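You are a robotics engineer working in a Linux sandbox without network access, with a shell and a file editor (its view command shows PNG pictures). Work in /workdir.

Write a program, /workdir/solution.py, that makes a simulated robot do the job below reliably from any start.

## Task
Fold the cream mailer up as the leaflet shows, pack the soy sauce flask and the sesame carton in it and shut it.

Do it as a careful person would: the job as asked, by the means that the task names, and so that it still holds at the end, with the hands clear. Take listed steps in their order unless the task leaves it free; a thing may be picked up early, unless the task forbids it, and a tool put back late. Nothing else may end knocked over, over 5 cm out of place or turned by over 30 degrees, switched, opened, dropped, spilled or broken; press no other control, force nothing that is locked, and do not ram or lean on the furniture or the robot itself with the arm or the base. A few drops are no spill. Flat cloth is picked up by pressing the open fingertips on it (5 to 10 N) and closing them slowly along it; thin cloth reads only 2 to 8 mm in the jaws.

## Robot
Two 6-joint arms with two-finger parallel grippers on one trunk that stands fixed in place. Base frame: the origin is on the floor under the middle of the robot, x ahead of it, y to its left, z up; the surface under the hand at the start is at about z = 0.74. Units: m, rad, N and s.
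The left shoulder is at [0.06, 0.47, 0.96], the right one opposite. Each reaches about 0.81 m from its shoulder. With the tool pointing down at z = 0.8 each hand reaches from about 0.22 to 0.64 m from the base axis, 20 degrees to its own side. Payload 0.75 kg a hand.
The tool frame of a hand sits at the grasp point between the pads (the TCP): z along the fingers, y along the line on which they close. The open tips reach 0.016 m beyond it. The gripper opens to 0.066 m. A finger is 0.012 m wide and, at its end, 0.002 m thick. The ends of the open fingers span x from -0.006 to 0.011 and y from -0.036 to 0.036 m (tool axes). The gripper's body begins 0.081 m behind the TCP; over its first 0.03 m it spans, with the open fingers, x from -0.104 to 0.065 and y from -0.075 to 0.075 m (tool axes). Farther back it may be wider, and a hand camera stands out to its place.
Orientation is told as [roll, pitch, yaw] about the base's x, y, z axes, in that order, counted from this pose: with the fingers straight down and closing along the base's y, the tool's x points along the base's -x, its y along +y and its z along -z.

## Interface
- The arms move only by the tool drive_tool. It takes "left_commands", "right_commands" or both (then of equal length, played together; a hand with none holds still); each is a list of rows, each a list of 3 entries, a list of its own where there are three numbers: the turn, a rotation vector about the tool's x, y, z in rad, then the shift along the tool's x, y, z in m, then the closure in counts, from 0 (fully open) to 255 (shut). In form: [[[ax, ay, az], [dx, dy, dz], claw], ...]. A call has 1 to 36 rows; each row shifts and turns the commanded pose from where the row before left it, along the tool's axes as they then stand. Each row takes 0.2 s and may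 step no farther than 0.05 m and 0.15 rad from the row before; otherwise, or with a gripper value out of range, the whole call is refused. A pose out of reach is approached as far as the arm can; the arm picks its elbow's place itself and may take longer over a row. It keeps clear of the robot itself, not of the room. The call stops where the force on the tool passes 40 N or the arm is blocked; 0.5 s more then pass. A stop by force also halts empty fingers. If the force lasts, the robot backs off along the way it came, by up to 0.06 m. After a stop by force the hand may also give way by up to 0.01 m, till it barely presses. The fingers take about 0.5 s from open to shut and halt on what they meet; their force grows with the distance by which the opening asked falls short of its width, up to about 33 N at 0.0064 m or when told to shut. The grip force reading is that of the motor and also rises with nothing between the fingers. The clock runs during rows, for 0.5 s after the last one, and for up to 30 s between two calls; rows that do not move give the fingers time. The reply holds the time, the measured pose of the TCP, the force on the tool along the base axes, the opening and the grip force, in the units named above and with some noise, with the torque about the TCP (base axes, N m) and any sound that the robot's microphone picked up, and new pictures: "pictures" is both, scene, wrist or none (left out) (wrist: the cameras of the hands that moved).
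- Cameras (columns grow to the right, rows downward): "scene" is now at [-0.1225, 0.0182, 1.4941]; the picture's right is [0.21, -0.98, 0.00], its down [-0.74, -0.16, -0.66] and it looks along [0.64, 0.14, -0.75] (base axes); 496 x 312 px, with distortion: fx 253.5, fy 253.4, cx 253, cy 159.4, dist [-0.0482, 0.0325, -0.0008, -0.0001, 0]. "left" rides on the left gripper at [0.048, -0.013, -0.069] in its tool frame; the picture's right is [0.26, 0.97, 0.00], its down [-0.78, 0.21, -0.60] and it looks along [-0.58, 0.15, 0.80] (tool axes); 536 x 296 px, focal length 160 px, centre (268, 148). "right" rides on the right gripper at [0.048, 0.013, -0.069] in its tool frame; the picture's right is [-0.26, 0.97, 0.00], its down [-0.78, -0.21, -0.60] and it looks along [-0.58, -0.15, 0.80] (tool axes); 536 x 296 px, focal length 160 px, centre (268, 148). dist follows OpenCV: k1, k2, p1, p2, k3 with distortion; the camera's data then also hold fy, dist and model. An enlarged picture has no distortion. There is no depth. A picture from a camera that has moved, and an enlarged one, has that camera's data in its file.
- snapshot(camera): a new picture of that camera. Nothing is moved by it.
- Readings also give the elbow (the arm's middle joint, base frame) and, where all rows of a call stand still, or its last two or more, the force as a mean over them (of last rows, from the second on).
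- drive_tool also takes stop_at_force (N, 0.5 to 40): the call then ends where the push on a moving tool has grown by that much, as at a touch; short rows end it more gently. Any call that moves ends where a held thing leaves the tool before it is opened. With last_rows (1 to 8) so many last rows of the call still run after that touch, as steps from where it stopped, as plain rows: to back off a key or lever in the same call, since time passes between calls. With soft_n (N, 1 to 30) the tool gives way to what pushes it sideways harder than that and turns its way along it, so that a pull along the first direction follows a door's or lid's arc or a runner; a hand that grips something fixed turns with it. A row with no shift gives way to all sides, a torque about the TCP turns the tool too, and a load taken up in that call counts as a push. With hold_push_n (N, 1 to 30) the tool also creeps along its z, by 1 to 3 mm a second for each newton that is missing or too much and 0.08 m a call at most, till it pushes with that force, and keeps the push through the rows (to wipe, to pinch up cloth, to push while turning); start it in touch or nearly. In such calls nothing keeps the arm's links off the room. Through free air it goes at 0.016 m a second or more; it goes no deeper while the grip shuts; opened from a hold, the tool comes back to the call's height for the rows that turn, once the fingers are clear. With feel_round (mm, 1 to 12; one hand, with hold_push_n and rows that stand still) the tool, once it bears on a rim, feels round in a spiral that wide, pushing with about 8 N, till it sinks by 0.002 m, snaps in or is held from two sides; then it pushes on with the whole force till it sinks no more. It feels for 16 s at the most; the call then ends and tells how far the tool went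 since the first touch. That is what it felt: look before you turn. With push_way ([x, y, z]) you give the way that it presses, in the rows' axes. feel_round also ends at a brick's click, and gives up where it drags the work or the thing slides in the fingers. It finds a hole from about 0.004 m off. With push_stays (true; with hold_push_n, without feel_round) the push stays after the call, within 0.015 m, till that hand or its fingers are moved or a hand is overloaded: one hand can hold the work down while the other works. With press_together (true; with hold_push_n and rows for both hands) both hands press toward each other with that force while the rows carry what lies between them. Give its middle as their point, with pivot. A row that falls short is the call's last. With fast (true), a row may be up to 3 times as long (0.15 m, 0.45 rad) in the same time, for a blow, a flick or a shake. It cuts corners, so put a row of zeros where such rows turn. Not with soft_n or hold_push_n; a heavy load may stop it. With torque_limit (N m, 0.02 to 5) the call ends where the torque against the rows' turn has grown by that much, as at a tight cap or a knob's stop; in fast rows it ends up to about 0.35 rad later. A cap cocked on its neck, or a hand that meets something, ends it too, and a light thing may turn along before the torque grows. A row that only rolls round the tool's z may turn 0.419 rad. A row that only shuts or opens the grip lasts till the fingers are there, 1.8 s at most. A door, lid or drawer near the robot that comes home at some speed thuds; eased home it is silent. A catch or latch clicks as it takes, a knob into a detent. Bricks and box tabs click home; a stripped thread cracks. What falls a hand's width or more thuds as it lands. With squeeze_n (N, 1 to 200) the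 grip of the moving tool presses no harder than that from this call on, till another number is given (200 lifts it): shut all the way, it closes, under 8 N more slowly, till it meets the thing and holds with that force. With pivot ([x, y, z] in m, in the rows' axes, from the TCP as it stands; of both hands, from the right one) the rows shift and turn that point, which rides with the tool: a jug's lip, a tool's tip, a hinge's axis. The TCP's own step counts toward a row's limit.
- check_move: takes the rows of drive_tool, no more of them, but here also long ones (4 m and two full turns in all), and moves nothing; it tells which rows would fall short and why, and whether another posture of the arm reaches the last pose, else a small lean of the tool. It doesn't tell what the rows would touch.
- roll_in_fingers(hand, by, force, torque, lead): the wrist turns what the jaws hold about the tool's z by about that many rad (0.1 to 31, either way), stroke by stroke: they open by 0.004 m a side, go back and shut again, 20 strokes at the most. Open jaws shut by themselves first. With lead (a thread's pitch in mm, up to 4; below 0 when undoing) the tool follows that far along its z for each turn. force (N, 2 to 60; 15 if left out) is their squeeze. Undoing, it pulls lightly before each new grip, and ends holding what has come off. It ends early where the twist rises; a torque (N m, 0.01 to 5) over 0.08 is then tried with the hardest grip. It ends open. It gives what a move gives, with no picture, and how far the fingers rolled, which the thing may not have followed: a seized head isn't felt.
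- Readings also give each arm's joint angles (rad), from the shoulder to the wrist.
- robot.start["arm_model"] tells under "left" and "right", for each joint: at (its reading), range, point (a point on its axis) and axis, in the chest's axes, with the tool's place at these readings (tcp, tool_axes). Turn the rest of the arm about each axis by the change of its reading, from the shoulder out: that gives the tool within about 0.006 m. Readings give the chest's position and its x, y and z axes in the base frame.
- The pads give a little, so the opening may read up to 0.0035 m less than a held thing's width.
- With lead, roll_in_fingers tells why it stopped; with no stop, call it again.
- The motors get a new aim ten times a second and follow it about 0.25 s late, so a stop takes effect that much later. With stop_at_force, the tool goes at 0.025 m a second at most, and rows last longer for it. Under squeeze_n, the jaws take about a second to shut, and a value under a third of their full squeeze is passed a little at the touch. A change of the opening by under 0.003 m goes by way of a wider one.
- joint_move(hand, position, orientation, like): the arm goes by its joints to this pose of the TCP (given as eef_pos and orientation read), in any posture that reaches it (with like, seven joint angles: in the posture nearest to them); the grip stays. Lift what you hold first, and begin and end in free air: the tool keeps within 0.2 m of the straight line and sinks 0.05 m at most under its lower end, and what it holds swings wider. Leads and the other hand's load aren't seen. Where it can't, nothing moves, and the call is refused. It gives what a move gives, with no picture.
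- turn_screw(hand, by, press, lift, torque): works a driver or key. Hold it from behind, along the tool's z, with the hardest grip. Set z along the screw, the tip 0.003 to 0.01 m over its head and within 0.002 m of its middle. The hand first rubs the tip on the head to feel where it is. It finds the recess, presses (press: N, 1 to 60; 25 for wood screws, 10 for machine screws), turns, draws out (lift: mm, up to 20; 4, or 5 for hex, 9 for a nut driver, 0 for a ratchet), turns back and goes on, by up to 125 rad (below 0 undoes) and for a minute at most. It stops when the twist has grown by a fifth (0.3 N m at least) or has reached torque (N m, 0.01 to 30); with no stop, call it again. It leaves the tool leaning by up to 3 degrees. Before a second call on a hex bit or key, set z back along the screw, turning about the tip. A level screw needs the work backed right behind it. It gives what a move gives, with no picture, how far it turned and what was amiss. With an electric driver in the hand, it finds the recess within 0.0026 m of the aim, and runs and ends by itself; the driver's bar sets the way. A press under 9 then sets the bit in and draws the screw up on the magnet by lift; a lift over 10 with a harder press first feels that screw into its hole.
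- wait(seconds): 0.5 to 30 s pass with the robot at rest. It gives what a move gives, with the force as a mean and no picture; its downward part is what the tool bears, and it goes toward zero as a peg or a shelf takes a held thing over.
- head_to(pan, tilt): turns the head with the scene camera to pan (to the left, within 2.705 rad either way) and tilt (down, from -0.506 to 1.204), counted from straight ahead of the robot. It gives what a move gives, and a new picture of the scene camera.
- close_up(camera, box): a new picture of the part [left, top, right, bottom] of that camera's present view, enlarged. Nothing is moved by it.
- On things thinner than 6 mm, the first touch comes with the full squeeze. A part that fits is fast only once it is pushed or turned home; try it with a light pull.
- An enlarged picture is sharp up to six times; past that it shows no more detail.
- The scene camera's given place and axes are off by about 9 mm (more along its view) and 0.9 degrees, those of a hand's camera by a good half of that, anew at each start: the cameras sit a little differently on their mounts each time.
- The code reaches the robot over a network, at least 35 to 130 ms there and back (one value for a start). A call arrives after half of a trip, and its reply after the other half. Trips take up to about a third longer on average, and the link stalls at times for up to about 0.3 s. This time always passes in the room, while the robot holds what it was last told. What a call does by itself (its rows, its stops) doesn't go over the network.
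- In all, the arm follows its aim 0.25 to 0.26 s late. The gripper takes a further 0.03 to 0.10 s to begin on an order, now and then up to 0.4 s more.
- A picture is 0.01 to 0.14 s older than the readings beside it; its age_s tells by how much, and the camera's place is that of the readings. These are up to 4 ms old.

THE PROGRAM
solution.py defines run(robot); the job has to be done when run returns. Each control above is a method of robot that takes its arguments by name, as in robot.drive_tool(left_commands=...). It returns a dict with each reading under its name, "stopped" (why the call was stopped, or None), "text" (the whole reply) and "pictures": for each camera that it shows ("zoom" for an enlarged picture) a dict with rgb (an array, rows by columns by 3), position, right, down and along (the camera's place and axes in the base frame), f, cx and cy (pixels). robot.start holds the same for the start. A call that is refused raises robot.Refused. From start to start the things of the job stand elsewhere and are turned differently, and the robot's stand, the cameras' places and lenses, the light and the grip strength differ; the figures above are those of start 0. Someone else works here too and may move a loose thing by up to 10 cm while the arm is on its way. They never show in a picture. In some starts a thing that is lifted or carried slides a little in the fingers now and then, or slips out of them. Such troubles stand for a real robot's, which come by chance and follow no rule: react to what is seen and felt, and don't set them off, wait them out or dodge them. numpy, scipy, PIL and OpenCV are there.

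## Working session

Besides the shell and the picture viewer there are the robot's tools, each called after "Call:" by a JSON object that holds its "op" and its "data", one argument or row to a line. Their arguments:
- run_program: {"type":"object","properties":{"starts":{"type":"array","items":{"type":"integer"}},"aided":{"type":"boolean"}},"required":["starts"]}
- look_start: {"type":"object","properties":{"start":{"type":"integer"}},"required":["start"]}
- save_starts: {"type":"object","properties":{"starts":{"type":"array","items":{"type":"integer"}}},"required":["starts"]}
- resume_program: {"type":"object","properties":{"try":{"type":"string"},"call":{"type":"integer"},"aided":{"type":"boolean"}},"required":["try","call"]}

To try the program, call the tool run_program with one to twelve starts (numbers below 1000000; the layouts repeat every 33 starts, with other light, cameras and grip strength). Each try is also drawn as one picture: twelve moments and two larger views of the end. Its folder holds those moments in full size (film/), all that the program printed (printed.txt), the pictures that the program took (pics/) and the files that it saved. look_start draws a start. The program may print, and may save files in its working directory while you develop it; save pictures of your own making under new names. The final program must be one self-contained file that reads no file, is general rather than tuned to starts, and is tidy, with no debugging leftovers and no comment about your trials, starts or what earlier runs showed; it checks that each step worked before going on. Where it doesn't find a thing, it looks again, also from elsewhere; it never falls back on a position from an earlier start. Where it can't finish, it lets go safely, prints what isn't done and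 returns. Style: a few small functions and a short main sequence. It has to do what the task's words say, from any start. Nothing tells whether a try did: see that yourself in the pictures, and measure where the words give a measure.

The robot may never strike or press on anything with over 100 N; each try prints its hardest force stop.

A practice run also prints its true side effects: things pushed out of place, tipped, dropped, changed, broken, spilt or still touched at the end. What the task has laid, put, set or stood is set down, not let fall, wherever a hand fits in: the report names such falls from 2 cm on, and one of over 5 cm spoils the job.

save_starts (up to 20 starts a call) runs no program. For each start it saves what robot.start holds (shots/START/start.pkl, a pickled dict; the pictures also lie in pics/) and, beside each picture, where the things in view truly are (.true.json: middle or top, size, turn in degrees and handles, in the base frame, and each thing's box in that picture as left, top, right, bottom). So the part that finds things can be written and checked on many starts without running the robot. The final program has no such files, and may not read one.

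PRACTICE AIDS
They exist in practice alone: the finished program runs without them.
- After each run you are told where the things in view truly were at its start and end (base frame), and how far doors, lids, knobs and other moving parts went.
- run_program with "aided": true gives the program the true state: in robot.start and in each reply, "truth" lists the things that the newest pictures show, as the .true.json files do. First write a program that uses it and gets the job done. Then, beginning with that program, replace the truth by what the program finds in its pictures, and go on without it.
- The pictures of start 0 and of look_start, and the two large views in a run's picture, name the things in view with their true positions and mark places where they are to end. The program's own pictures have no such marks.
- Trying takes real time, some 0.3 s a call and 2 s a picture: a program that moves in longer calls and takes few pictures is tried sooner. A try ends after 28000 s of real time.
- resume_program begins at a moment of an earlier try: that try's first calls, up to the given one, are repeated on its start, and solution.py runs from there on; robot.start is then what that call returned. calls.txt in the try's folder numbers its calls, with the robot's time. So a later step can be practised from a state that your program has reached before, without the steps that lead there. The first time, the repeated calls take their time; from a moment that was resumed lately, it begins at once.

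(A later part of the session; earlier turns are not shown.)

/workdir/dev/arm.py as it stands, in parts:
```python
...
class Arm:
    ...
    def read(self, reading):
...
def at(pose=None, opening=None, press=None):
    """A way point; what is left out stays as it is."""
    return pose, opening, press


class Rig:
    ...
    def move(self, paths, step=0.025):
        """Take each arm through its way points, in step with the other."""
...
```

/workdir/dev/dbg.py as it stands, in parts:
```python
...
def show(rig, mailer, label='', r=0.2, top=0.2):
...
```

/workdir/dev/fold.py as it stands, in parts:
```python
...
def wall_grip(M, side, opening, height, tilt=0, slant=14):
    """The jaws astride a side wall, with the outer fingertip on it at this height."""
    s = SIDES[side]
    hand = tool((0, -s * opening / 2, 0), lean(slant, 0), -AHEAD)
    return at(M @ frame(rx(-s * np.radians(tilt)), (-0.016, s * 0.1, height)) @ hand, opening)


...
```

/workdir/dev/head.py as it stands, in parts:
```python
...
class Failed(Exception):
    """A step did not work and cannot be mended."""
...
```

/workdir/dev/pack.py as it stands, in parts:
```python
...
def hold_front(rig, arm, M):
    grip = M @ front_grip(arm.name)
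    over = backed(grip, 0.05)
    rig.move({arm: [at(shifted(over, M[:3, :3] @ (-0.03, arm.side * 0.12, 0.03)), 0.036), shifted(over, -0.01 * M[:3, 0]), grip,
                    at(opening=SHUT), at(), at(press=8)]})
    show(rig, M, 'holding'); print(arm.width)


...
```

```bash
cd /workdir && cat dev/fold.py dev/pack.py
```

```text
# ---------------------------------------------------------------- folding

AHEAD = np.array([1.0, 0.0, 0.0])
TILT, SLANT, LIFT = 10, 14, 0.11


def straddle(x, crease, edge, opening, tilt):
    """The upright hand with its outer fingertip at a panel's left edge; a tilt above 0 turns both about the crease."""
    dip, rise = np.radians(min(tilt, 0)), np.radians(max(tilt, 0))
    inner = (x, edge - opening - crease, max(CARD, -opening * np.sin(dip)))
    return frame(rx(rise), (0, crease, 0)) @ frame(rx(dip), inner) @ tool((0, opening / 2, 0), -UP, -AHEAD)


def raise_edge(rig, M, x, dip):
    """Press on a flat left ear with one finger, squeeze its edge with the other and tilt it up."""
    arm, crease, edge, top = rig.left, 0.095, 0.1494, 54
    start = M @ straddle(x, crease, edge + 0.003, OPEN, dip)
    off = rig.touch(arm, start, [at(shifted(start, 0.07 * UP), OPEN)])
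    M = shifted(M, off - 0.5 * M[:3, 1] * (off @ M[:3, 1]))
    rig.move({arm: [at(press=11), at(press=19)]})
    dip -= np.clip(np.degrees(np.arcsin(arm.pose[2, 1])) - dip, -1, 1)
    for tilt, opening in ((dip, 0.056), (dip + 1.8, 0.048)):
        rig.move({arm: [at(M @ straddle(x, crease, edge, opening, tilt), opening), at()]})
    rig.move({arm: [M @ straddle(x, crease, edge, opening, tilt) for tilt in np.linspace(3, top, 9)] + [at(press=14)] + [at()] * 6})
    rig.move({arm: [at(opening=OPEN, press=0), backed(arm.aim, 0.02),
                    shifted(M @ straddle(x, crease, edge + 0.02, OPEN, top / 3), 0.07 * UP)]})


def lift(rig, M, end):
    for dip in (-2.4, -3.1, -1.7, -2.4, -3.8, -1.0):
        raise_edge(rig, M, 0.09 if end == 'back' else -0.09, dip)
        M = look(rig, M, 'raised')
        if rig.angles[f'left {end} ear'] > 18:
            return M
    raise Failed('an ear could not be raised')


def ear_pinch(end, wall, slant=40):
    """The left hand's pose on the left ear of the front or back wall, with the wall raised by this angle."""
    name, sign, slant = f'left {end} ear', 1 if end == 'back' else -1, np.radians(slant)
    ear = np.interp(wall, (0, 30, 90, 150, 170), (47, 38, 3, -17, -35))
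    grip = tool((sign * 0.096, 0.128, CARD / 2), (-sign * np.sin(slant), -np.cos(slant), 0), sign * AHEAD if slant else -AHEAD)
    return folded({end: wall, name: ear})[name] @ grip


def backed(T, distance):
    return shifted(T, -distance * T[:3, 2])


def take_ear(rig, M, P):
    """Come in level, one finger under the raised ear, and pinch it."""
    outside = shifted(P, 0.045 * M[:3, 1])
    rig.move({rig.left: [at(shifted(outside, 0.05 * UP), 0.05), shifted(outside, 0.01 * UP), outside, P]})
    show(rig, M, 'around'); print(rig.left.width)
    rig.move({rig.left: [at(opening=SHUT), at(), at()]})
    show(rig, M, 'pinched'); print(rig.left.width)
    assert rig.left.width > 0.0012


def leave_ear(rig, M):
    outside = shifted(rig.left.aim, 0.045 * M[:3, 1])
    rig.move({rig.left: [at(opening=0.045), outside, shifted(outside, 0.04 * UP)]})


def lid_grip(wall, lid):
    return folded({'back': wall, 'lid': lid})['lid'] @ tool((0.19, -0.064, CARD / 2), (-0.17, 1, 0), -AHEAD)


def take_lid(rig, M, wall):
    grip = M @ lid_grip(wall, 0)
    rig.move({rig.right: [at(shifted(backed(grip, 0.1), 0.03 * UP), OPEN), backed(grip, 0.09), grip, at(opening=SHUT), at(), at()]})
    show(rig, M, 'lid'); print(rig.right.width)
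    rig.move({rig.right: [at(press=6)] + [M @ lid_grip(wall + t * (90 - wall), -12 * t) for t in (0.33, 0.67, 1)]})


def leave_lid(rig):
    rig.move({rig.right: [at(opening=0.04, press=0), at(), backed(rig.right.aim, 0.1)]})


def hold_panel(rig, M):
    """The right hand presses the flat right side panel on the table."""
    T = M @ tool((0, -0.19, CARD), lean(22, 90), (0, -1, 0))
    rig.touch(rig.right, T, [at(shifted(T, 0.1 * UP), OPEN)])
    rig.move({rig.right: [at(press=20)]})


def nudge_front(rig, M):
    def tips(x, z):
        return M @ tool((x, 0.05, z), lean(20, -90), -AHEAD)
    rig.move({rig.left: [at(tips(-0.105, 0.13), SHUT), tips(-0.105, 0.05), tips(-0.085, 0.048), tips(-0.066, 0.048), at(), at()]})
    show(rig, M, 'nudged')
    rig.move({rig.left: [tips(-0.08, 0.05), tips(-0.09, 0.06), tips(-0.09, 0.13)]})


def ear_push(side, end, wall, angle):
    """The pose of the shut fingertips behind an ear that stands at this angle."""
    s, t, name = SIDES[side], 1 if end == 'back' else -1, f'{side} {end} ear'
    radius = np.interp(angle, (-28, 90), (0.046, 0.038))
    bearing = np.interp(angle, (0, 155), (93, 76) if end == 'back' else (80, 97))
    point = apply(folded({end: wall, name: angle})[name], (t * 0.083, s * (0.095 + radius), -0.004))
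    return tool(point, lean(57, -s * bearing), -AHEAD)


def fold_ear(rig, arm, M, end, wall):
    start = M @ ear_push(arm.name, end, wall, -28)
    out = arm.side * M[:3, 1]
    rig.move({arm: [at(shifted(start, 0.04 * out + 0.07 * UP), SHUT), shifted(start, 0.03 * out + 0.01 * UP), start] +
              [M @ ear_push(arm.name, end, wall, angle) for angle in range(-10, 156, 15)]})
    show(rig, M, end + ' ear')
    rig.robot.wait(seconds=7)
    rig.move({arm: [M @ ear_push(arm.name, end, wall, angle) for angle in (140, 120, 95, 70)] + [shifted(M @ ear_push(arm.name, end, wall, 70), 0.05 * out + 0.07 * UP)]})


def tilted(M, side, degrees):
    """The mailer tipped about the floor's other edge, so that this side is in the air."""
    pivot = np.array([0, -SIDES[side] * 0.0982, 0])
    R = rx(SIDES[side] * np.radians(degrees))
    return M @ frame(R, pivot - R @ pivot)


def panel_grip(side, outer, top, inner, slant=np.radians(14)):
    s = SIDES[side]
    grip = tool((-0.018, s * 0.208, CARD / 2), (np.sin(slant), -s * np.cos(slant), 0), -AHEAD)
    return folded({side + ' outer': outer, side + ' top': top, side + ' inner': inner})[side + ' inner'] @ grip


def tip_up(rig, holder, M, goal, side):
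    """The holding hand tips the mailer so that this side is in the air, and takes it to the goal. Returns the hand's pose on it."""
    hold = np.linalg.inv(M) @ holder.aim
    rig.move({holder: [at(press=0)] + [tilted(M, side, angle) @ hold for angle in (3, 6, TILT)] +
              [tilted(between(M, goal, t), side, TILT) @ hold for t in (0.5, 1)]})
    return hold


def raise_side(rig, arm, holder, hold, M, goal):
    side = arm.name
    grip = tilted(M, side, TILT) @ panel_grip(side, 0, 0, 20)
    ready = shifted(grip, -0.005 * UP)
    outside = shifted(ready, 0.06 * arm.side * M[:3, 1])
    rig.move({arm: [at(shifted(outside, 0.07 * UP), OPEN), outside, ready, at(grip, SHUT), at(), at()]})
    show(rig, M, 'pinched'); print(arm.width)
    steps = np.linspace(0.1, 1, 10)
    boxes = [tilted(between(M, goal, t), side, TILT * min(1, 1.6 * (1 - t))) for t in steps]
    rig.move({holder: [box @ hold for box in boxes] + [at(press=7)],
              arm: [box @ panel_grip(side, 90 * t, 8 * t, 20 - 8 * t) for box, t in zip(boxes, steps)]})
    show(rig, goal, 'stage 1')


def leave_side(rig, arm, M):
    rig.move({arm: [M @ panel_grip(arm.name, outer, 3, 7) for outer in (78, 68, 58, 48)] + [at(opening=0.04)]})
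    rig.move({arm: [backed(arm.aim, 0.05)]})
    return look(rig, M, 'let go')


def roll_grip(side, outer, fold):
    """The hand's pose and opening for a side panel whose outer wall is raised, and inner wall folded, by these angles.

    At first the shut fingers bear the panel from below; in the end the jaws sit astride its top."""
    s, depth = SIDES[side], 0.035
    panels = folded({side + ' outer': outer, side + ' top': fold / 2, side + ' inner': fold / 2})
    slope = np.radians(max(outer + fold, 55))
    a = apply(panels[side + ' outer'], (-0.026, s * (0.1653 - depth), 0))
    b = apply(panels[side + ' inner'], (-0.026, s * 0.2362, 0)) - (0.064 - depth) * np.array([0, s * np.cos(slope), np.sin(slope)])
    tilt = np.radians(np.interp(outer, (45, 80), (57, 65)))
    opening = np.interp(outer, (40, 78), (SHUT, OPEN))
    if fold > 45:
        tilt, opening = min(np.arctan2(b[2] - a[2], s * (a[1] - b[1])), tilt), min(np.linalg.norm(b - a), OPEN)
    return frame(rx(-s * tilt), b) @ tool((0, s * opening / 2, 0), lean(SLANT, 0), -AHEAD), opening


def roll_step(M, side, outer, fold):
    T, opening = roll_grip(side, outer, fold)
    return at(M @ T, opening)


def get_under(rig, arm, M, outer):
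    under, out = M @ roll_grip(arm.name, outer, 0.3 * outer)[0], arm.side * M[:3, 1]
    rig.move({arm: [at(shifted(under, 0.065 * out + 0.07 * UP), SHUT), shifted(under, 0.065 * out), under]})


def roll(rig, arm, M):
    rig.move({arm: [roll_step(M, arm.name, *angles) for angles in
                    [(45, 14), (55, 18), (66, 22), (78, 27), (88, 35)] + [(91, fold) for fold in (50, 62, 74, 86, 95)] +
                    [(89, fold) for fold in range(105, 146, 10)]]})
    show(rig, M, '145')
    rig.heard = ''
    rig.move({arm: [wall_grip(M, arm.name, 0.042, 0.036, 8), wall_grip(M, arm.name, 0.04, 0.022)]})
    show(rig, M, 'deep')
    rig.move({arm: [wall_grip(M, arm.name, opening, 0.022) for opening in np.repeat((0.03, 0.022, 0.016, 0.011, 0.008), 2)] + [at()]})
    show(rig, M, 'closed'); print(arm.width, arm.force)
    for _ in range(4):
        rig.move({arm: [wall_grip(M, arm.name, 0.008, height) for height in (0.018, 0.014, 0.014)] + [at(opening=SHUT), at()]})
        show(rig, M, 'dragged'); print(arm.width, arm.force)
        if 'click' in rig.heard:
            return
        rig.move({arm: [at(opening=0.013), at(), wall_grip(M, arm.name, 0.013, 0.024), at(opening=0.008), at(), at()]})
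        show(rig, M, 'again'); print(arm.width, arm.force)
    raise Failed(f'the {arm.name} tabs did not click home')


def wall_grip(M, side, opening, height, tilt=0, slant=14):
    """The jaws astride a side wall, with the outer fingertip on it at this height."""
    s = SIDES[side]
    hand = tool((0, -s * opening / 2, 0), lean(slant, 0), -AHEAD)
    return at(M @ frame(rx(-s * np.radians(tilt)), (-0.016, s * 0.1, height)) @ hand, opening)


def swing(rig, M, end, goal):
    arm = rig.left
    take_ear(rig, M, M @ ear_pinch(end, 0))
    rig.move({arm: [M @ ear_pinch(end, wall) for wall in range(10, 61, 10)] +
              [between(M, goal, t) @ ear_pinch(end, 60 + 30 * t) for t in np.linspace(0.1, 1, 10)] +
              [goal @ ear_pinch(end, wall) for wall in np.linspace(96, 165, 12)]})
    show(rig, goal, 'peak')
    rig.robot.wait(seconds=12)
    show(rig, goal, 'held')
    rig.move({arm: [goal @ ear_pinch(end, wall) for wall in np.linspace(157, 92, 8)]})
    leave_ear(rig, goal)
    return look(rig, goal, 'released')


def right_side(rig, M, goal):
    L, R = rig.left, rig.right
    L.aim = L.pose
    hold, aloft = np.linalg.inv(M) @ L.aim, shifted(goal, LIFT * UP)
    rig.move({L: [shifted(M, LIFT * UP) @ hold, aloft @ hold]})
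    aloft = L.pose @ np.linalg.inv(hold)
    show(rig, aloft, 'aloft')
    for end in ('back', 'front'):
        fold_ear(rig, R, aloft, end, 85)
        aloft = L.pose @ np.linalg.inv(hold)
        show(rig, aloft, 'ear done')
    get_under(rig, R, aloft, -5)
    show(rig, aloft, 'under')
    steps = np.linspace(1 / 6, 1, 6)
    boxes = [shifted(goal, (1 - t) * LIFT * UP) for t in steps]
    rig.move({L: [box @ hold for box in boxes] + [at(press=10)], R: [roll_step(box, 'right', 42 * t, 13 * t) for box, t in zip(boxes, steps)]})
    M = L.pose @ np.linalg.inv(hold)
    M = planar(*M[:2, 3], heading_of(M))
    print(np.linalg.inv(M) @ look(rig, M, 'down'))
    dump(rig, M, 'down.pkl', W=rig.W)
    roll(rig, R, M)
    return M

# ---------------------------------------------------------------- packing and shutting

BOARD = 0.008
ITEMS = {'soy sauce flask': (0.05, 0.119, 0.022), 'sesame carton': (0.052, 0.085, 0.02)}
ITEM_GRIP = tool((0, 0.004, 0.008), lean(27, 90), UP)
WALL = 86


def pick(rig, name, item):
    arm = rig.right
    grips = [item @ frame(rz(a)) @ ITEM_GRIP for a in (0, np.pi)]
    grip = max(grips, key=lambda T: min(arm.ease(T), arm.ease(shifted(T, 0.12 * UP))))
    rig.jump(arm, shifted(grip, 0.12 * UP))
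    rig.move({arm: [at(shifted(grip, 0.04 * UP), OPEN), shifted(grip, 0.015 * UP), grip]})
    show(rig, item, 'around')
    rig.move({arm: [at(opening=SHUT), at(), at(), shifted(grip, 0.02 * UP), shifted(grip, 0.1 * UP)]})
    show(rig, item, 'lifted'); print(arm.width)


def put(rig, name, M, level):
    arm = rig.right
    T = M @ frame(ry(np.radians(-6)), (0.003, 0, level)) @ ITEM_GRIP
    over = shifted(T, M[:3, :3] @ (-0.018, 0, 0.095 - level))
    rig.move({arm: [shifted(over, -0.15 * M[:3, 1]), over, shifted(T, (0.055 - level) * UP - 0.003 * M[:3, 0]), T]})
    show(rig, M, 'in'); print(arm.width)
    rig.move({arm: [at(opening=arm.width + 0.011), at(), at()]})
    show(rig, M, 'let go')
    rig.move({arm: [shifted(T, (0.055 - level) * UP - 0.003 * M[:3, 0]), over, shifted(over, -0.15 * M[:3, 1])]})


def front_grip(side):
    s, slant = SIDES[side], 0.45 * (side == 'right')
    return folded({'front': 87})['front'] @ tool((-0.097, 0.012, CARD / 2), (np.cos(slant), np.sin(slant), 0), (0, 1, 0))


def hold_front(rig, arm, M):
    grip = M @ front_grip(arm.name)
    over = backed(grip, 0.05)
    rig.move({arm: [at(shifted(over, M[:3, :3] @ (-0.03, arm.side * 0.12, 0.03)), 0.036), shifted(over, -0.01 * M[:3, 0]), grip,
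                    at(opening=SHUT), at(), at(press=8)]})
    show(rig, M, 'holding'); print(arm.width)


def leave_front(rig, arm, M):
    over = backed(arm.aim, 0.05)
    rig.move({arm: [at(opening=0.03, press=0), at(), shifted(over, -0.01 * M[:3, 0]), shifted(over, M[:3, :3] @ (-0.03, arm.side * 0.14, 0.04))]})


def wing_grip(M, side, angle):
    """The hand at a lid wing that is folded by this angle: one finger on the wing, the other behind the lid."""
    s, lid = SIDES[side], np.interp(angle, (0, 45, 100), (0, 12, 0))
    panels = folded({'back': WALL, 'lid': lid, side + ' wing': angle})
    front = apply(panels[side + ' wing'], (0.192, s * 0.124, -np.interp(angle, (40, 100), (0.003, 0))))
    back = apply(panels['lid'], (0.192, 0, -np.interp(angle, (0, 60, 110, 150), (0, 0.015, 0.015, 0))))
    opening = max(back[0] - front[0], SHUT)
    return at(M @ tool(front + opening / 2 * AHEAD, lean(60, -s * 90), UP), opening)


def fold_wing(rig, arm, M, hold):
    def beside(angle, out, up):
        T, opening, _ = wing_grip(M, arm.name, angle)
        return at(shifted(T, arm.side * out * M[:3, 1] + up * UP), opening)
    rig.move({arm: [beside(-35, 0.07, 0.03), beside(-35, 0, 0)]})
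    for part in (range(-20, 41, 15), range(55, 101, 15), range(115, 146, 15), (160, 175)):
        rig.move({arm: [wing_grip(M, arm.name, angle) for angle in part]})
        show(rig, M, 'wing %d' % part[-1])
    rig.move({arm: [at(opening=SHUT)] + [at()] * hold})
    show(rig, M, 'squeezed'); print(arm.width)
    rig.move({arm: [wing_grip(M, arm.name, angle) for angle in (160, 140, 120, 100, 80)] + [beside(80, 0.08, 0.02)]})


def flap_grip(flap):
    lid = np.interp(flap, (0, 120), (0, -14))
    return folded({'back': WALL, 'lid': lid, 'flap': flap})['flap'] @ tool((0.273, 0.06, CARD / 2), (0, -1, 0), AHEAD)


def crease_flap(rig, M):
    arm, grip = rig.left, M @ flap_grip(0)
    rig.move({arm: [at(shifted(backed(grip, 0.06), 0.04 * M[:3, 1]), OPEN), backed(grip, 0.045), grip, at(opening=SHUT), at(), at()]})
    show(rig, M, 'flap pinched'); print(arm.width)
    rig.move({arm: [M @ flap_grip(angle) for angle in range(10, 131, 15)]})
    show(rig, M, 'flap creased'); print(arm.width)
    rig.move({arm: [M @ flap_grip(angle) for angle in (110, 90, 70)] + [at(opening=0.035), at(), shifted(M @ flap_grip(70), 0.1 * M[:3, 1])]})


def tuck_grip(M, lid, flap, tilt=None):
    """The left hand astride the lid's front crease: one finger on the flap, the other on the lid.

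    With a tilt given, the jaws are open and only the finger on the lid is placed."""
    panels = folded({'back': WALL, 'lid': lid, 'flap': flap})
    front, back = apply(panels['flap'], (0.273, 0.015, 0)), apply(panels['lid'], (0.203, 0.015, 0))
    span = back - front
    opening = OPEN if tilt is not None else min(np.linalg.norm(span), OPEN)
    tilt = np.arctan2(span[2], span[0]) if tilt is None else np.radians(tilt)
    hand = tool((-opening / 2, 0, 0), lean(np.interp(np.degrees(tilt), (-45, 0), (46, 5)) if lid < 60 else 5, -90), (0, 1, 0))
    return at(M @ frame(ry(-tilt), back) @ hand, opening)


def shut_lid(rig, M):
    arm = rig.left
    start = tuck_grip(M, 0, 45)[0]
    rig.move({arm: [at(shifted(backed(start, 0.04), 0.1 * M[:3, 1] + 0.02 * UP), OPEN), shifted(backed(start, 0.04), 0.01 * UP), start]})
    show(rig, M, 'astride')
    rig.move({arm: [tuck_grip(M, *angles) for angles in ((1, 60), (2, 75), (3, 90), (3, 100))]})
    show(rig, M, 'squeezed')
    leave_front(rig, rig.right, M)
    for part in (((10, 104), (17, 107), (24, 110), (32, 113)), ((40, 114), (48, 114)), ((56, 114), (62, 114)), ((68, 112), (73, 106))):
        rig.move({arm: [tuck_grip(M, *angles) for angles in part]})
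        show(rig, M, 'tuck %d %d' % part[-1])
    rig.move({arm: [tuck_grip(M, lid, 90, tilt) for lid, tilt in ((76, 15), (82, 5), (89, 0), (95, 0))] + [at(press=3)]})
    show(rig, M, 'pressed')
    rig.robot.wait(seconds=8)
    rig.move({arm: [at(shifted(arm.aim, 0.03 * UP), press=0), shifted(arm.aim, 0.12 * UP)]})


def true_item(rig, name):
    t = next(t for t in rig.robot.snapshot(camera='scene')['truth'] if t['name'] == name)
    return rig.W @ frame(rz(np.radians(t['yaw'])), (*t['centre'][:2], t['foot_top_z'][0]))
```

```bash
cd /workdir && cat dev/vision.py dev/calib.py dev/dbg.py; for f in e15 e18 e19 dry; do echo "#### $f"; cat dev/$f.py; done; cat v.py
```

```text
# ---------------------------------------------------------------- cameras

class Camera:
    """A picture with the pose and lens that it was taken with."""

    def __init__(self, picture, pose=None):
        self.rgb = picture['rgb']
        self.size = np.array(self.rgb.shape[1::-1])
        self.focal = np.array([picture['f'], picture.get('fy', picture['f'])])
        self.centre = np.array([picture['cx'], picture['cy']])
        self.dist = picture.get('dist')
        axes = np.column_stack([picture['right'], picture['down'], picture['along']])
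        self.pose = frame(Rotation.from_matrix(axes).as_matrix(), picture['position']) if pose is None else pose

    def project(self, points, pose=None):
        pose = self.pose if pose is None else pose
        d = (np.asarray(points, float) - pose[:3, 3]) @ pose[:3, :3]
        xy = d[..., :2] / np.maximum(d[..., 2:], 0.01)
        if self.dist is not None:
            r2 = np.minimum((xy ** 2).sum(-1, keepdims=True), 3)
            xy = xy * (1 + self.dist[0] * r2 + self.dist[1] * r2 ** 2)
        return xy * self.focal + self.centre

    def sees(self, pixels, margin=3):
        return np.all((pixels > margin) & (pixels < self.size - 1 - margin), -1)

    def sample(self, pixels):
        return cv2.remap(self.rgb.astype(np.float32), np.float32(pixels), None, cv2.INTER_LINEAR)


def find_edges(camera, pose, points, tangents, outward, reach):
    """Where the card's bright edge lies near each model point: pixels, their normals, and which were found."""
    pixels = camera.project(points, pose)
    along = camera.project(points + 0.001 * tangents, pose) - pixels
    normals = along[:, ::-1] * (-1, 1) / np.maximum(np.linalg.norm(along, axis=1, keepdims=True), 1e-9)
    normals *= np.sign(((camera.project(points + 0.001 * outward, pose) - pixels) * normals).sum(1, keepdims=True))
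    steps = np.arange(-reach - 3, reach + 3.01, 0.5)
    colours = camera.sample(pixels[:, None] + steps[None, :, None] * normals[:, None])
    drop = cv2.GaussianBlur(colours[:, :-2, 2] - colours[:, 2:, 2], (5, 1), 1.0)
    k, i = drop[:, 5:-5].argmax(1) + 5, np.arange(len(points))
    before, peak, after = drop[i, k - 1], drop[i, k], drop[i, k + 1]
    offset = steps[k + 1] + 0.5 * np.clip(0.5 * (before - after) / np.minimum(before - 2 * peak + after, -1e-6), -1, 1)
    found = pixels + offset[:, None] * normals
    beyond = colours[i, np.minimum(k + 7, len(steps) - 1)].max(1)
    return found, normals, (peak > 10) & (beyond > 45) & camera.sees(found)


def flat_rim(T):
    """The flat blank's edge points, their tangents and outward normals, for the mailer pose T."""
    points = apply(T, [(*p, CARD) for _, p, _ in RIM])
    outward = np.array([(*n, 0) for _, _, n in RIM]) @ T[:3, :3].T
    return points, np.cross(UP, outward), outward


def fit_rim(cameras, model, x, spread, reaches):
    """Adjust the parameters x so that the model's edges lie on those in the pictures.

    model(x) gives, for each picture, the camera's pose and the edge points, tangents and normals.
    Returns x and, for each picture, how many points fit."""
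    origin = np.array(x, float)
    for reach in reaches:
        found = [find_edges(c, *m, reach) for c, m in zip(cameras, model(x))]

        def misses(x):
            return [((c.project(m[1][ok], m[0]) - pixels[ok]) * normals[ok]).sum(1)
                    for c, m, (pixels, normals, ok) in zip(cameras, model(x), found)]

        def costs(x):
            miss = np.concatenate(misses(x)) / (reach / 5)
            return np.r_[np.sign(miss) * np.sqrt(np.log1p(miss ** 2)), (x - origin) / spread]

        x = least_squares(costs, x, x_scale=spread, max_nfev=8).x
    return x, [int((np.abs(m) < 0.8).sum()) for m in misses(x)]


def nudged(pose, x):
    return frame(turn(x[3:6]) @ pose[:3, :3], pose[:3, 3] + x[:3])


def locate_camera(camera, mailer):
    """The pose of a hand camera that sees the flat blank, and how many edge points fit it."""
    rim, best = flat_rim(mailer), (0, camera.pose)
    for guess in np.r_[np.zeros((1, 3)), 0.06 * np.eye(3), -0.06 * np.eye(3)]:
        x, (count,) = fit_rim([camera], lambda x: [(nudged(camera.pose, x), *rim)], np.r_[0, 0, 0, guess],
                              np.array([0.01] * 3 + [0.04] * 3), (20, 12, 8, 5, 3, 2))
        if count > best[0]:
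            best = count, nudged(camera.pose, x)
    return best


# ---------------------------------------------------------------- finding the blank, calibrating

def top_view(camera, corner, size, pixel, height):
    """The picture laid out on a level plane: rows run along x, columns along y, from `corner`."""
    x, y = np.meshgrid(*(c + np.arange(0, s, pixel) for c, s in zip(corner, size)), indexing='ij')
    pixels = camera.project(np.dstack([x, y, np.full_like(x, height)]))
    return camera.sample(pixels), camera.sees(pixels, 0)


def search_blank(camera, pixel=0.004, radius=0.34):
    """The flat blank's best rough pose in a wide picture."""
    corner = np.array([-0.2, -0.8])
    view, seen = top_view(camera, corner, (1.3, 1.7), pixel, TABLE + CARD)
    bright = np.log(np.maximum(view[..., 2], 0.45 * np.percentile(view[seen][:, 2], 97)))
    best = -np.inf, None
    for heading in np.radians(np.arange(-90, 91, 2)):
        points, _, outward = flat_rim(planar(radius, radius, heading))
        kernel = np.zeros((int(2 * radius / pixel),) * 2, np.float32)
        for sign in (1, -1):
            np.add.at(kernel, tuple(np.round((points - sign * 0.006 * outward)[:, :2] / pixel).astype(int).T), sign)
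        score = cv2.matchTemplate(np.float32(bright), kernel, cv2.TM_CCORR)
        if score.max() > best[0]:
            best = score.max(), planar(*(corner + radius + pixel * np.array(np.unravel_index(score.argmax(), score.shape))), heading)
    return best[1]


def heading_of(T):
    return np.arctan2(T[1, 0], T[0, 0])


def zoom(rig, name, wide, points, margin=4):
    """An enlarged picture of the points, by the camera that took `wide`."""
    pixels = wide.project(points)
    low, high = pixels.min(0) - margin, pixels.max(0) + margin
    size = np.minimum(wide.size * max(((high - low) / wide.size).max(), 1 / 6), wide.size)
    low = np.clip((low + high - size) / 2, 0, wide.size - size)
    return Camera(rig.robot.close_up(camera=name, box=np.r_[low, low + size].astype(int).tolist())['pictures']['zoom'], wide.pose)


def find_blank(rig):
    """Aim the head at the blank and find its pose. It then serves to correct the scene camera's tilt and height."""
    wide = Camera(rig.robot.snapshot(camera='scene')['pictures']['scene'])
    mailer = search_blank(wide)
    d = mailer[:3, 3] - (0, 0.1, 0) - wide.pose[:3, 3]
    wide = Camera(rig.robot.head_to(pan=float(np.arctan2(d[1], d[0])), tilt=float(np.arctan2(-d[2], np.hypot(d[0], d[1]))))['pictures']['scene'])
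    mailer = search_blank(wide)
    x, _ = fit_rim([wide], lambda x: [(wide.pose, *flat_rim(planar(*x)))], np.r_[mailer[:2, 3], heading_of(mailer)],
                   np.array([0.01, 0.01, 0.03]), (5, 3, 2))
    mailer = planar(*x)
    rim = flat_rim(mailer)
    close = zoom(rig, 'scene', wide, rim[0])
    x, (count,) = fit_rim([close], lambda x: [(nudged(wide.pose, x), *rim)], np.zeros(6), np.array([0.01] * 3 + [0.02] * 3), (8, 5, 3, 2))
    print('blank', mailer[:2, 3], np.degrees(heading_of(mailer)), count, x)
    if count < 0.5 * len(RIM):
        raise Failed('the flat mailer was not found')
    wide.pose = nudged(wide.pose, x)
    rig.scene = wide
    return mailer


def viewpoints(arm, mailer):
    """Varied poses from which the hand's camera sees the blank."""
    centre = mailer[:3, 3]
    toward = unit((centre - arm.shoulder) * (1, 1, 0))
    across = np.cross(UP, toward)
    for lean, sway, roll, height in ((0.1, 0, 0, 0.10), (0.2, 0.5, -1.2, 0.07), (0.0, -0.5, 1.2, 0.07), (0.5, 0.45, 1.5, 0.07),
                                     (0.5, -0.45, -1.5, 0.07), (-0.2, 0, 0.7, 0.13), (0.35, 0, -0.5, 0.06)):
        along = unit(np.tan(lean) * toward + np.tan(sway) * across - UP)
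        T = tool(centre + height * UP + 0.04 * toward, along, rz(roll) @ -toward)
        while not arm.postures(shifted(T, 0.03 * toward)):
            T = shifted(T, -0.01 * toward)
        yield T


def calibrate(rig, arm, mailer):
    """Find the arm's joint zeros and its camera's seat from pictures of the flat blank."""
    views = []
    for T in viewpoints(arm, mailer):
        rig.jump(arm, T, max(arm.postures(T), key=lambda q: q[4]))
        camera = Camera(rig.robot.snapshot(camera=arm.name)['pictures'][arm.name])
        count, pose = locate_camera(camera, mailer)
        print(arm.name, np.degrees(arm.q).round(), count)
        if count > 60:
            views.append((arm.q, camera, pose))
    if len(views) < 4:
        raise Failed(f'the {arm.name} hand does not see the mailer')
    spread = np.r_[np.radians([1.5, 1, 1, 4, 2, 4]), [0.01] * 3, [0.004] * 3, [0.01] * 3]

    def costs(errors):
        misses = [np.linalg.inv(pose) @ arm.camera_at(q, errors) for q, _, pose in views]
        return np.concatenate([np.r_[m[:3, 3] / 0.0006, rotvec(m[:3, :3]) / 0.003] for m in misses] + [errors / spread])

    fit = least_squares(costs, np.zeros(15), x_scale=spread, loss='soft_l1')
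    arm.errors = fit.x
    arm.aim = arm.pose
    print(np.degrees(fit.x[:6]), fit.x[6:12] * 1000, np.degrees(fit.x[12:]), np.sqrt(np.mean(fit.fun[:-15] ** 2)))


def park(rig, arm):
    T = tool((0.30, 0.45 * arm.side, 1.0), -UP, (-1, 0, 0))
    rig.jump(arm, T, max(arm.postures(T), key=lambda q: q[4]))



import pickle, time
np.set_printoptions(precision=4, suppress=True, linewidth=200)
LOG = []
def short(n):
    return n[13:].replace('left ', 'L').replace('right ', 'R').replace(' wall', '').replace('wall ', '').replace('front ear', 'fe').replace('back ear', 'be').replace('lid wing', 'wing')
def truth_of(rep):
    s = ''
    for t in rep.get('truth', []):
        if 'now' in t and abs(t['now']) > 4.9: s += ' %s=%.0f' % (short(t['name']), t['now'])
        if t['name'] == 'cream mailer': s += ' @%d,%d,%d %d/%d' % (*np.round(1000 * np.array(t['centre'])), t['yaw'] + 90, t['tilt'])
    return s
def show(rig, mailer, label='', r=0.2, top=0.2):
    pts = apply(mailer, [(x, y, z) for x in (-0.1, 0.1) for y in (-r, r) for z in (0, top)])
    wide = rig.scene
    pixels = wide.project(pts)
    low, high = pixels.min(0), pixels.max(0)
    size = np.minimum(wide.size * max(((high - low) / wide.size).max(), 1 / 6), wide.size)
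    low = np.clip((low + high - size) / 2, 0, wide.size - size)
    rep = rig.robot.close_up(camera='scene', box=np.r_[low, low + size].astype(int).tolist())
    inv = np.linalg.inv(mailer)
    print(len(LOG), label, '|', truth_of(rep), '| L', (1000 * (inv @ rig.left.pose)[:3, 3]).round().astype(int), 'R', (1000 * (inv @ rig.right.pose)[:3, 3]).round().astype(int), *sounds(rig))
    LOG.append(dict(label=label, cam=Camera(rep['pictures']['zoom'], wide.pose).__dict__, M=mailer, truth=rep.get('truth'),
                    hands=[(a.pose, a.width, a.side) for a in rig.arms]))
    pickle.dump(LOG, open('log.pkl', 'wb'))
    return rep
def sounds(rig):
    return [l for l in rig.reply['text'].split('\n') if l.strip() and 'f, cx and cy' not in l and not l.startswith(('t:', 'left_', 'right_', 'chest', 'head', 'left joints', 'right joints'))]
def setup(robot):
    rig = Rig(robot)
    for arm in rig.arms: park(rig, arm)
    mailer = find_blank(rig)
    for arm in rig.arms:
        calibrate(rig, arm, mailer); park(rig, arm)
    return rig, mailer
def dump(rig, mailer, name='state.pkl', **more):
    print('STATE', name, 't', rig.reply['t'])
    pickle.dump(dict(arms=[a.__dict__ for a in rig.arms], scene=rig.scene.__dict__, mailer=mailer, **more), open(name, 'wb'))
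def restore(robot, blob):
    import base64, zlib
    d = pickle.loads(zlib.decompress(base64.b64decode(blob)))
    rig = Rig.__new__(Rig); rig.robot = robot; rig.reply = robot.start; rig.heard = ''
    rig.left, rig.right = Arm.__new__(Arm), Arm.__new__(Arm); rig.arms = (rig.left, rig.right)
    for a, s in zip(rig.arms, d['arms']): a.__dict__.update(s)
    for a in rig.arms:
        if not hasattr(a, 'opening'): a.opening, a.press = OPEN, 0.0
    rig.scene = Camera.__new__(Camera); rig.scene.__dict__.update(d['scene'])
    return rig, d['mailer'], d

DATA = []
_note = Rig.note
def note(self, reply):
    _note(self, reply)
    for a in self.arms: DATA.append((a.name, a.command.copy(), a.q.copy(), a.force, reply[a.name + '_torque'], a.press, a.lead.copy()))
    pickle.dump(DATA, open('data.pkl', 'wb'))
    return reply
Rig.note = note
PIV = {'cream mailer': (0, 0), 'cream mailer front wall': (-0.059, 0), 'cream mailer back wall': (0.059, 0), 'cream mailer left outer wall': (0, 0.0982), 'cream mailer right outer wall': (0, -0.0982)}
def true_pose(rep):
    th = {t['name']: t for t in rep['truth']}
    a = np.array([PIV[n] for n in PIV if n in th]); b = np.array([th[n].get('pivot', th[n]['centre'])[:2] for n in PIV if n in th])
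    a0, b0 = a - a.mean(0), b - b.mean(0)
    h = np.arctan2((a0[:, 0] * b0[:, 1] - a0[:, 1] * b0[:, 0]).sum(), (a0 * b0).sum())
    if len(a) < 3: h = np.radians(th['cream mailer']['yaw'] + 90)
    return planar(*(b.mean(0) - rz(h)[:2, :2] @ a.mean(0)), h)
def look(rig, M, label=''):
    rep = show(rig, M, label)
    N = rig.W @ true_pose(rep)
    rig.angles = {**getattr(rig, 'angles', {}), **{panel_name(t['name']): t['now'] for t in rep['truth'] if 'now' in t}}
    return N
def panel_name(n):
    return n[13:].replace('wall top', 'top').replace(' wall', '').replace('lid wing', 'wing').replace('tuck flap', 'flap')
#### e15
def run(robot):
    rig, M, d = restore(robot, BLOB)
    rig.W = M @ np.linalg.inv(true_pose(show(rig, M, 'start')))
    L, R = rig.left, rig.right
    rig.jump(L, shifted(M @ straddle(0.09, 0.095, 0.155, OPEN, 0), 0.1 * UP))
    M = lift(rig, M, 'back')
    take_ear(rig, M, M @ ear_pinch('back', 0, 0))
    goal = planar(0.335, 0.14, np.radians(15))
    rig.move({L: [between(M, goal, t) @ ear_pinch('back', 0, 0) for t in np.linspace(0.2, 1, 5)]})
    leave_ear(rig, goal)
    M = look(rig, goal, 'carried')
    M = swing(rig, M, 'back', planar(0.44, 0.18, np.radians(-15)))
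    rig.move({L: [shifted(M @ straddle(-0.06, 0.095, 0.245, OPEN, 0), 0.1 * UP)]})
    M = lift(rig, M, 'front')
    M = swing(rig, M, 'front', planar(0.39, 0.18, np.radians(-12)))
    hold_panel(rig, M)
    M = look(rig, M, 'held')
    dump(rig, M, 'walls.pkl', W=rig.W)
    fold_ear(rig, L, M, 'back', 76)
    M = look(rig, M, 'ear done')
    fold_ear(rig, L, M, 'front', 78)
    M = look(rig, M, 'ear done')
    dump(rig, M, 'ears.pkl', W=rig.W)
    rig.move({R: [at(press=0), shifted(R.aim, 0.05 * UP), shifted(R.aim, 0.12 * UP)]})
    take_lid(rig, M, 74)
    M = look(rig, M, 'held')
    raise_side(rig, L, R, M, M)
    rig.move({R: [M @ lid_grip(w, -12) for w in (97, 104)] + [at()] * 6}); show(rig, M, 'back nudged')
    rig.move({R: [at(M @ lid_grip(92, -4), press=0)]})
    leave_lid(rig)
    M = leave_side(rig, L, M)
    hold_panel(rig, M)
    M = look(rig, M, 'held')
    nudge_front(rig, M)
    M = look(rig, M, 'released')
    dump(rig, M, 'stage1.pkl', W=rig.W)
    roll(rig, L, M)
    dump(rig, M, W=rig.W)
    rig.move({L: [at(opening=0.04), at()]}); show(rig, M, 'open')
#### e18
def run(robot):
    rig, M, d = restore(robot, BLOB)
    rig.W = d['W']
    L, R = rig.left, rig.right
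    for a in rig.arms: a.read(robot.start)
    R.command = R.q - SAG * gravity(R.q); R.press = 0; L.command = L.command - SAG * gravity(L.q)
    rig.move({R: [shifted(R.aim, 0.04 * UP), shifted(R.aim, (0, -0.1, 0.2))]})
    M = look(rig, M, 'start')
    M = right_side(rig, M, planar(0.355, 0.115, np.radians(13)))
    dump(rig, M, 'box.pkl', W=rig.W)
    rig.move({a: [at(opening=0.03, press=0), at(), backed(a.aim, 0.075), shifted(a.aim, (-0.02, 0.2 * a.side, 0.13))] for a in rig.arms})
    M = look(rig, M, 'open')
    dump(rig, M, 'open.pkl', W=rig.W)
    for name, level in zip(ITEMS, (0.014, 0.032)):
        pick(rig, name, true_item(rig, name))
        put(rig, name, M, level)
        M = look(rig, M, 'packed')
    dump(rig, M, 'packed.pkl', W=rig.W)
    fold_wings(rig, M, 5)
    M = look(rig, M, 'wings')
    dump(rig, M, 'wings.pkl', W=rig.W)
    shut_lid(rig, M)
    M = look(rig, M, 'shut')
    rig.robot.wait(seconds=10)
    M = look(rig, M, 'shut')
#### e19
def run(robot):
    rig, M, d = restore(robot, BLOB)
    rig.W = d['W']
    L, R = rig.left, rig.right
    for a in rig.arms: a.read(robot.start)
    M = look(rig, M, 'start')
    hold_front(rig, L, M)
    M = look(rig, M, 'held')
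    fold_wing(rig, R, M, 3)
    M = look(rig, M, 'wing')
    leave_front(rig, L, M)
    hold_front(rig, R, M)
    M = look(rig, M, 'held')
    crease_flap(rig, M)
    M = look(rig, M, 'flap')
    fold_wing(rig, L, M, 3)
    M = look(rig, M, 'wings')
    dump(rig, M, 'wings.pkl', W=rig.W)
    shut_lid(rig, M)
    M = look(rig, M, 'shut')
    rig.robot.wait(seconds=10)
    M = look(rig, M, 'shut')
#### dry
"offline dry run of solution.py: kinematics only.  python3 dev/dry.py"
import sys,pickle,json,glob,itertools
import numpy as np
src=open('/workdir/solution.py').read()
exec(src)
TRACE=[]; CLOCK=[0.0]; TAG=['']
_t=Arm.target
def target(self,T,o,p):
    r=_t(self,T,o,p)
    q=self.posture(T)
    if TRACE and TRACE[-1][0]==self.name and np.abs(q-TRACE[-1][3]).max()>0.45: print('!! fast joint',TAG[0],self.name,np.degrees(q).round())
    TRACE.append((self.name,T,o,q,TAG[0])); return r
Arm.target=target
def play(self,rows,**kw):
    self.heard='click'; n=max(len(r) for r in rows.values()); CLOCK[0]+=0.2*n+0.6*np.ceil(n/36)
    for a in rows:
        for t in rows[a]:
            r=a.row(*t)
            if np.linalg.norm(r[0])>0.15 or np.linalg.norm(r[1])>0.05: print('!! long row',TAG[0],a.name,np.linalg.norm(r[0]),np.linalg.norm(r[1]))
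        a.q=a.posture(a.aim); a.width=a.opening+0.003
Rig.play=play
def jump(self,arm,T,posture=None):
    arm.q=arm.posture(T) if posture is None else posture; arm.command=arm.q; arm.aim=T; CLOCK[0]+=2.5
Rig.jump=jump
class Fake:
    start={'t':0,'text':''}
    def close_up(self,**k): return None
    def wait(self,seconds): CLOCK[0]+=seconds
def show(rig,M,label='',**k):
    TAG[0]=label; print('  %.0fs'%CLOCK[0],label,*[np.degrees(a.q).round().astype(int) for a in rig.arms]); return None
def look(rig,M,label=''):
    show(rig,M,label); rig.angles={n:80 for n in PANELS}; return M
def true_pose(rep): return np.eye(4)
def dump(*a,**k): pass
def true_item(rig,n): return frame(rz(np.radians(124)),(0.405,-0.341,0.748))
Arm.read=lambda s,r:None
run(Fake())
print('time',CLOCK[0])
corners=np.array(list(itertools.product((-0.028,0.028),(-0.075,0.075),(-0.097,-0.125)))+list(itertools.product((-0.104,),(-0.024,0.024),(-0.1,-0.15)))+list(itertools.product((0.065,),(-0.03,0.03),(-0.083,-0.115)))+list(itertools.product((-0.035,0.035),(-0.035,0.035),(-0.24,))))
seen=set()
for n,T,o,q,tag in TRACE:
    P=apply(T,corners)
    if P[:,2].min()<TABLE+0.006 and (tag,n,'t') not in seen: seen.add((tag,n,'t')); print('!! table',tag,n,P[:,2].min()-TABLE)
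    if ((P[:,0]<0.19)&(P[:,2]<0.845)).any() and (tag,n,'p') not in seen: seen.add((tag,n,'p')); print('!! platform',tag,n)
"view log pictures of the last (or given) run: v.py [run] [o] idx..."
import sys,os
exec(open('/workdir/dev/geo.py').read())
a=sys.argv[1:]
run=a.pop(0) if a and a[0].startswith('runs') else max(glob.glob('/workdir/runs/*'),key=os.path.getmtime)
ov=bool(a and a[0]=='o' and a.pop(0))
LOG=pickle.load(open(run+'/log.pkl','rb'))
ims=[]
for i in (map(int,a) if a else range(len(LOG))):
    e=LOG[i]; cam=Camera.__new__(Camera); cam.__dict__.update(e['cam']); img=cam.rgb[...,::-1].copy()
    if ov:
        for h in e['hands']: overlay(img,cam,*h)
    cv2.putText(img,f"{i} {e['label']}",(3,14),0,0.5,(0,0,255),1); ims.append(img)
sheet(ims,3 if len(ims)>4 else 2)
```

```bash
cd /workdir && python3 - <<'EOF'
s=open('dev/fold.py').read()
a=s.index("    for _ in range(4):\n        rig.move({arm: [wall_grip(M, arm.name, 0.008, height)")
b=s.index("    raise Failed(f'the {arm.name} tabs did not click home')")
s=s[:a]+'''    for _ in range(5):
        if 'click' in rig.heard:
            return
        rig.move({arm: [wall_grip(M, arm.name, 0.008, 0.017), at(), at(opening=0.012), at(), at()]})
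        show(rig, M, 'eased'); print(arm.width, arm.force)
        rig.move({arm: [wall_grip(M, arm.name, 0.012, 0.023), at(opening=0.008), at(), at()]})
        show(rig, M, 'again'); print(arm.width, arm.force)
'''+s[b:]
s=s.replace("    raise Failed(f'the {arm.name} tabs did not click home')","    if 'click' not in rig.heard:\n        raise Failed(f'the {arm.name} tabs did not click home')")
open('dev/fold.py','w').write(s)
e18=open('dev/e18.py').read(); e19=open('dev/e19.py').read()
e=e18[:e18.index("    fold_wings")]+e19[e19.index("    hold_front(rig, L, M)"):]
open('dev/e20.py','w').write(e)
EOF
cat dev/e20.py; ./build.sh fold.py pack.py dbg.py state_044.py e20.py; python3 dev/dry.py | grep -v '^  '
```

```text
def run(robot):
    rig, M, d = restore(robot, BLOB)
    rig.W = d['W']
    L, R = rig.left, rig.right
    for a in rig.arms: a.read(robot.start)
    R.command = R.q - SAG * gravity(R.q); R.press = 0; L.command = L.command - SAG * gravity(L.q)
    rig.move({R: [shifted(R.aim, 0.04 * UP), shifted(R.aim, (0, -0.1, 0.2))]})
    M = look(rig, M, 'start')
    M = right_side(rig, M, planar(0.355, 0.115, np.radians(13)))
    dump(rig, M, 'box.pkl', W=rig.W)
    rig.move({a: [at(opening=0.03, press=0), at(), backed(a.aim, 0.075), shifted(a.aim, (-0.02, 0.2 * a.side, 0.13))] for a in rig.arms})
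    M = look(rig, M, 'open')
    dump(rig, M, 'open.pkl', W=rig.W)
    for name, level in zip(ITEMS, (0.014, 0.032)):
        pick(rig, name, true_item(rig, name))
        put(rig, name, M, level)
        M = look(rig, M, 'packed')
    dump(rig, M, 'packed.pkl', W=rig.W)
    hold_front(rig, L, M)
    M = look(rig, M, 'held')
    fold_wing(rig, R, M, 3)
    M = look(rig, M, 'wing')
    leave_front(rig, L, M)
    hold_front(rig, R, M)
    M = look(rig, M, 'held')
    crease_flap(rig, M)
    M = look(rig, M, 'flap')
    fold_wing(rig, L, M, 3)
    M = look(rig, M, 'wings')
    dump(rig, M, 'wings.pkl', W=rig.W)
    shut_lid(rig, M)
    M = look(rig, M, 'shut')
    rig.robot.wait(seconds=10)
    M = look(rig, M, 'shut')
[[ 1. -0.  0.  0.]
 [ 0.  1.  0. -0.]
 [ 0.  0.  1.  0.]
 [ 0.  0.  0.  1.]]
0.011 [-0.5 -0.6  0.2]
!! fast joint open right [24. 26. 95. -1. 84. -3.]
0.003
0.003
!! fast joint packed right [24. 26. 95. -1. 84. -3.]
0.003
0.003
0.003
0.003
0.003
0.003
0.003
0.003
time 176.20000000000002
```

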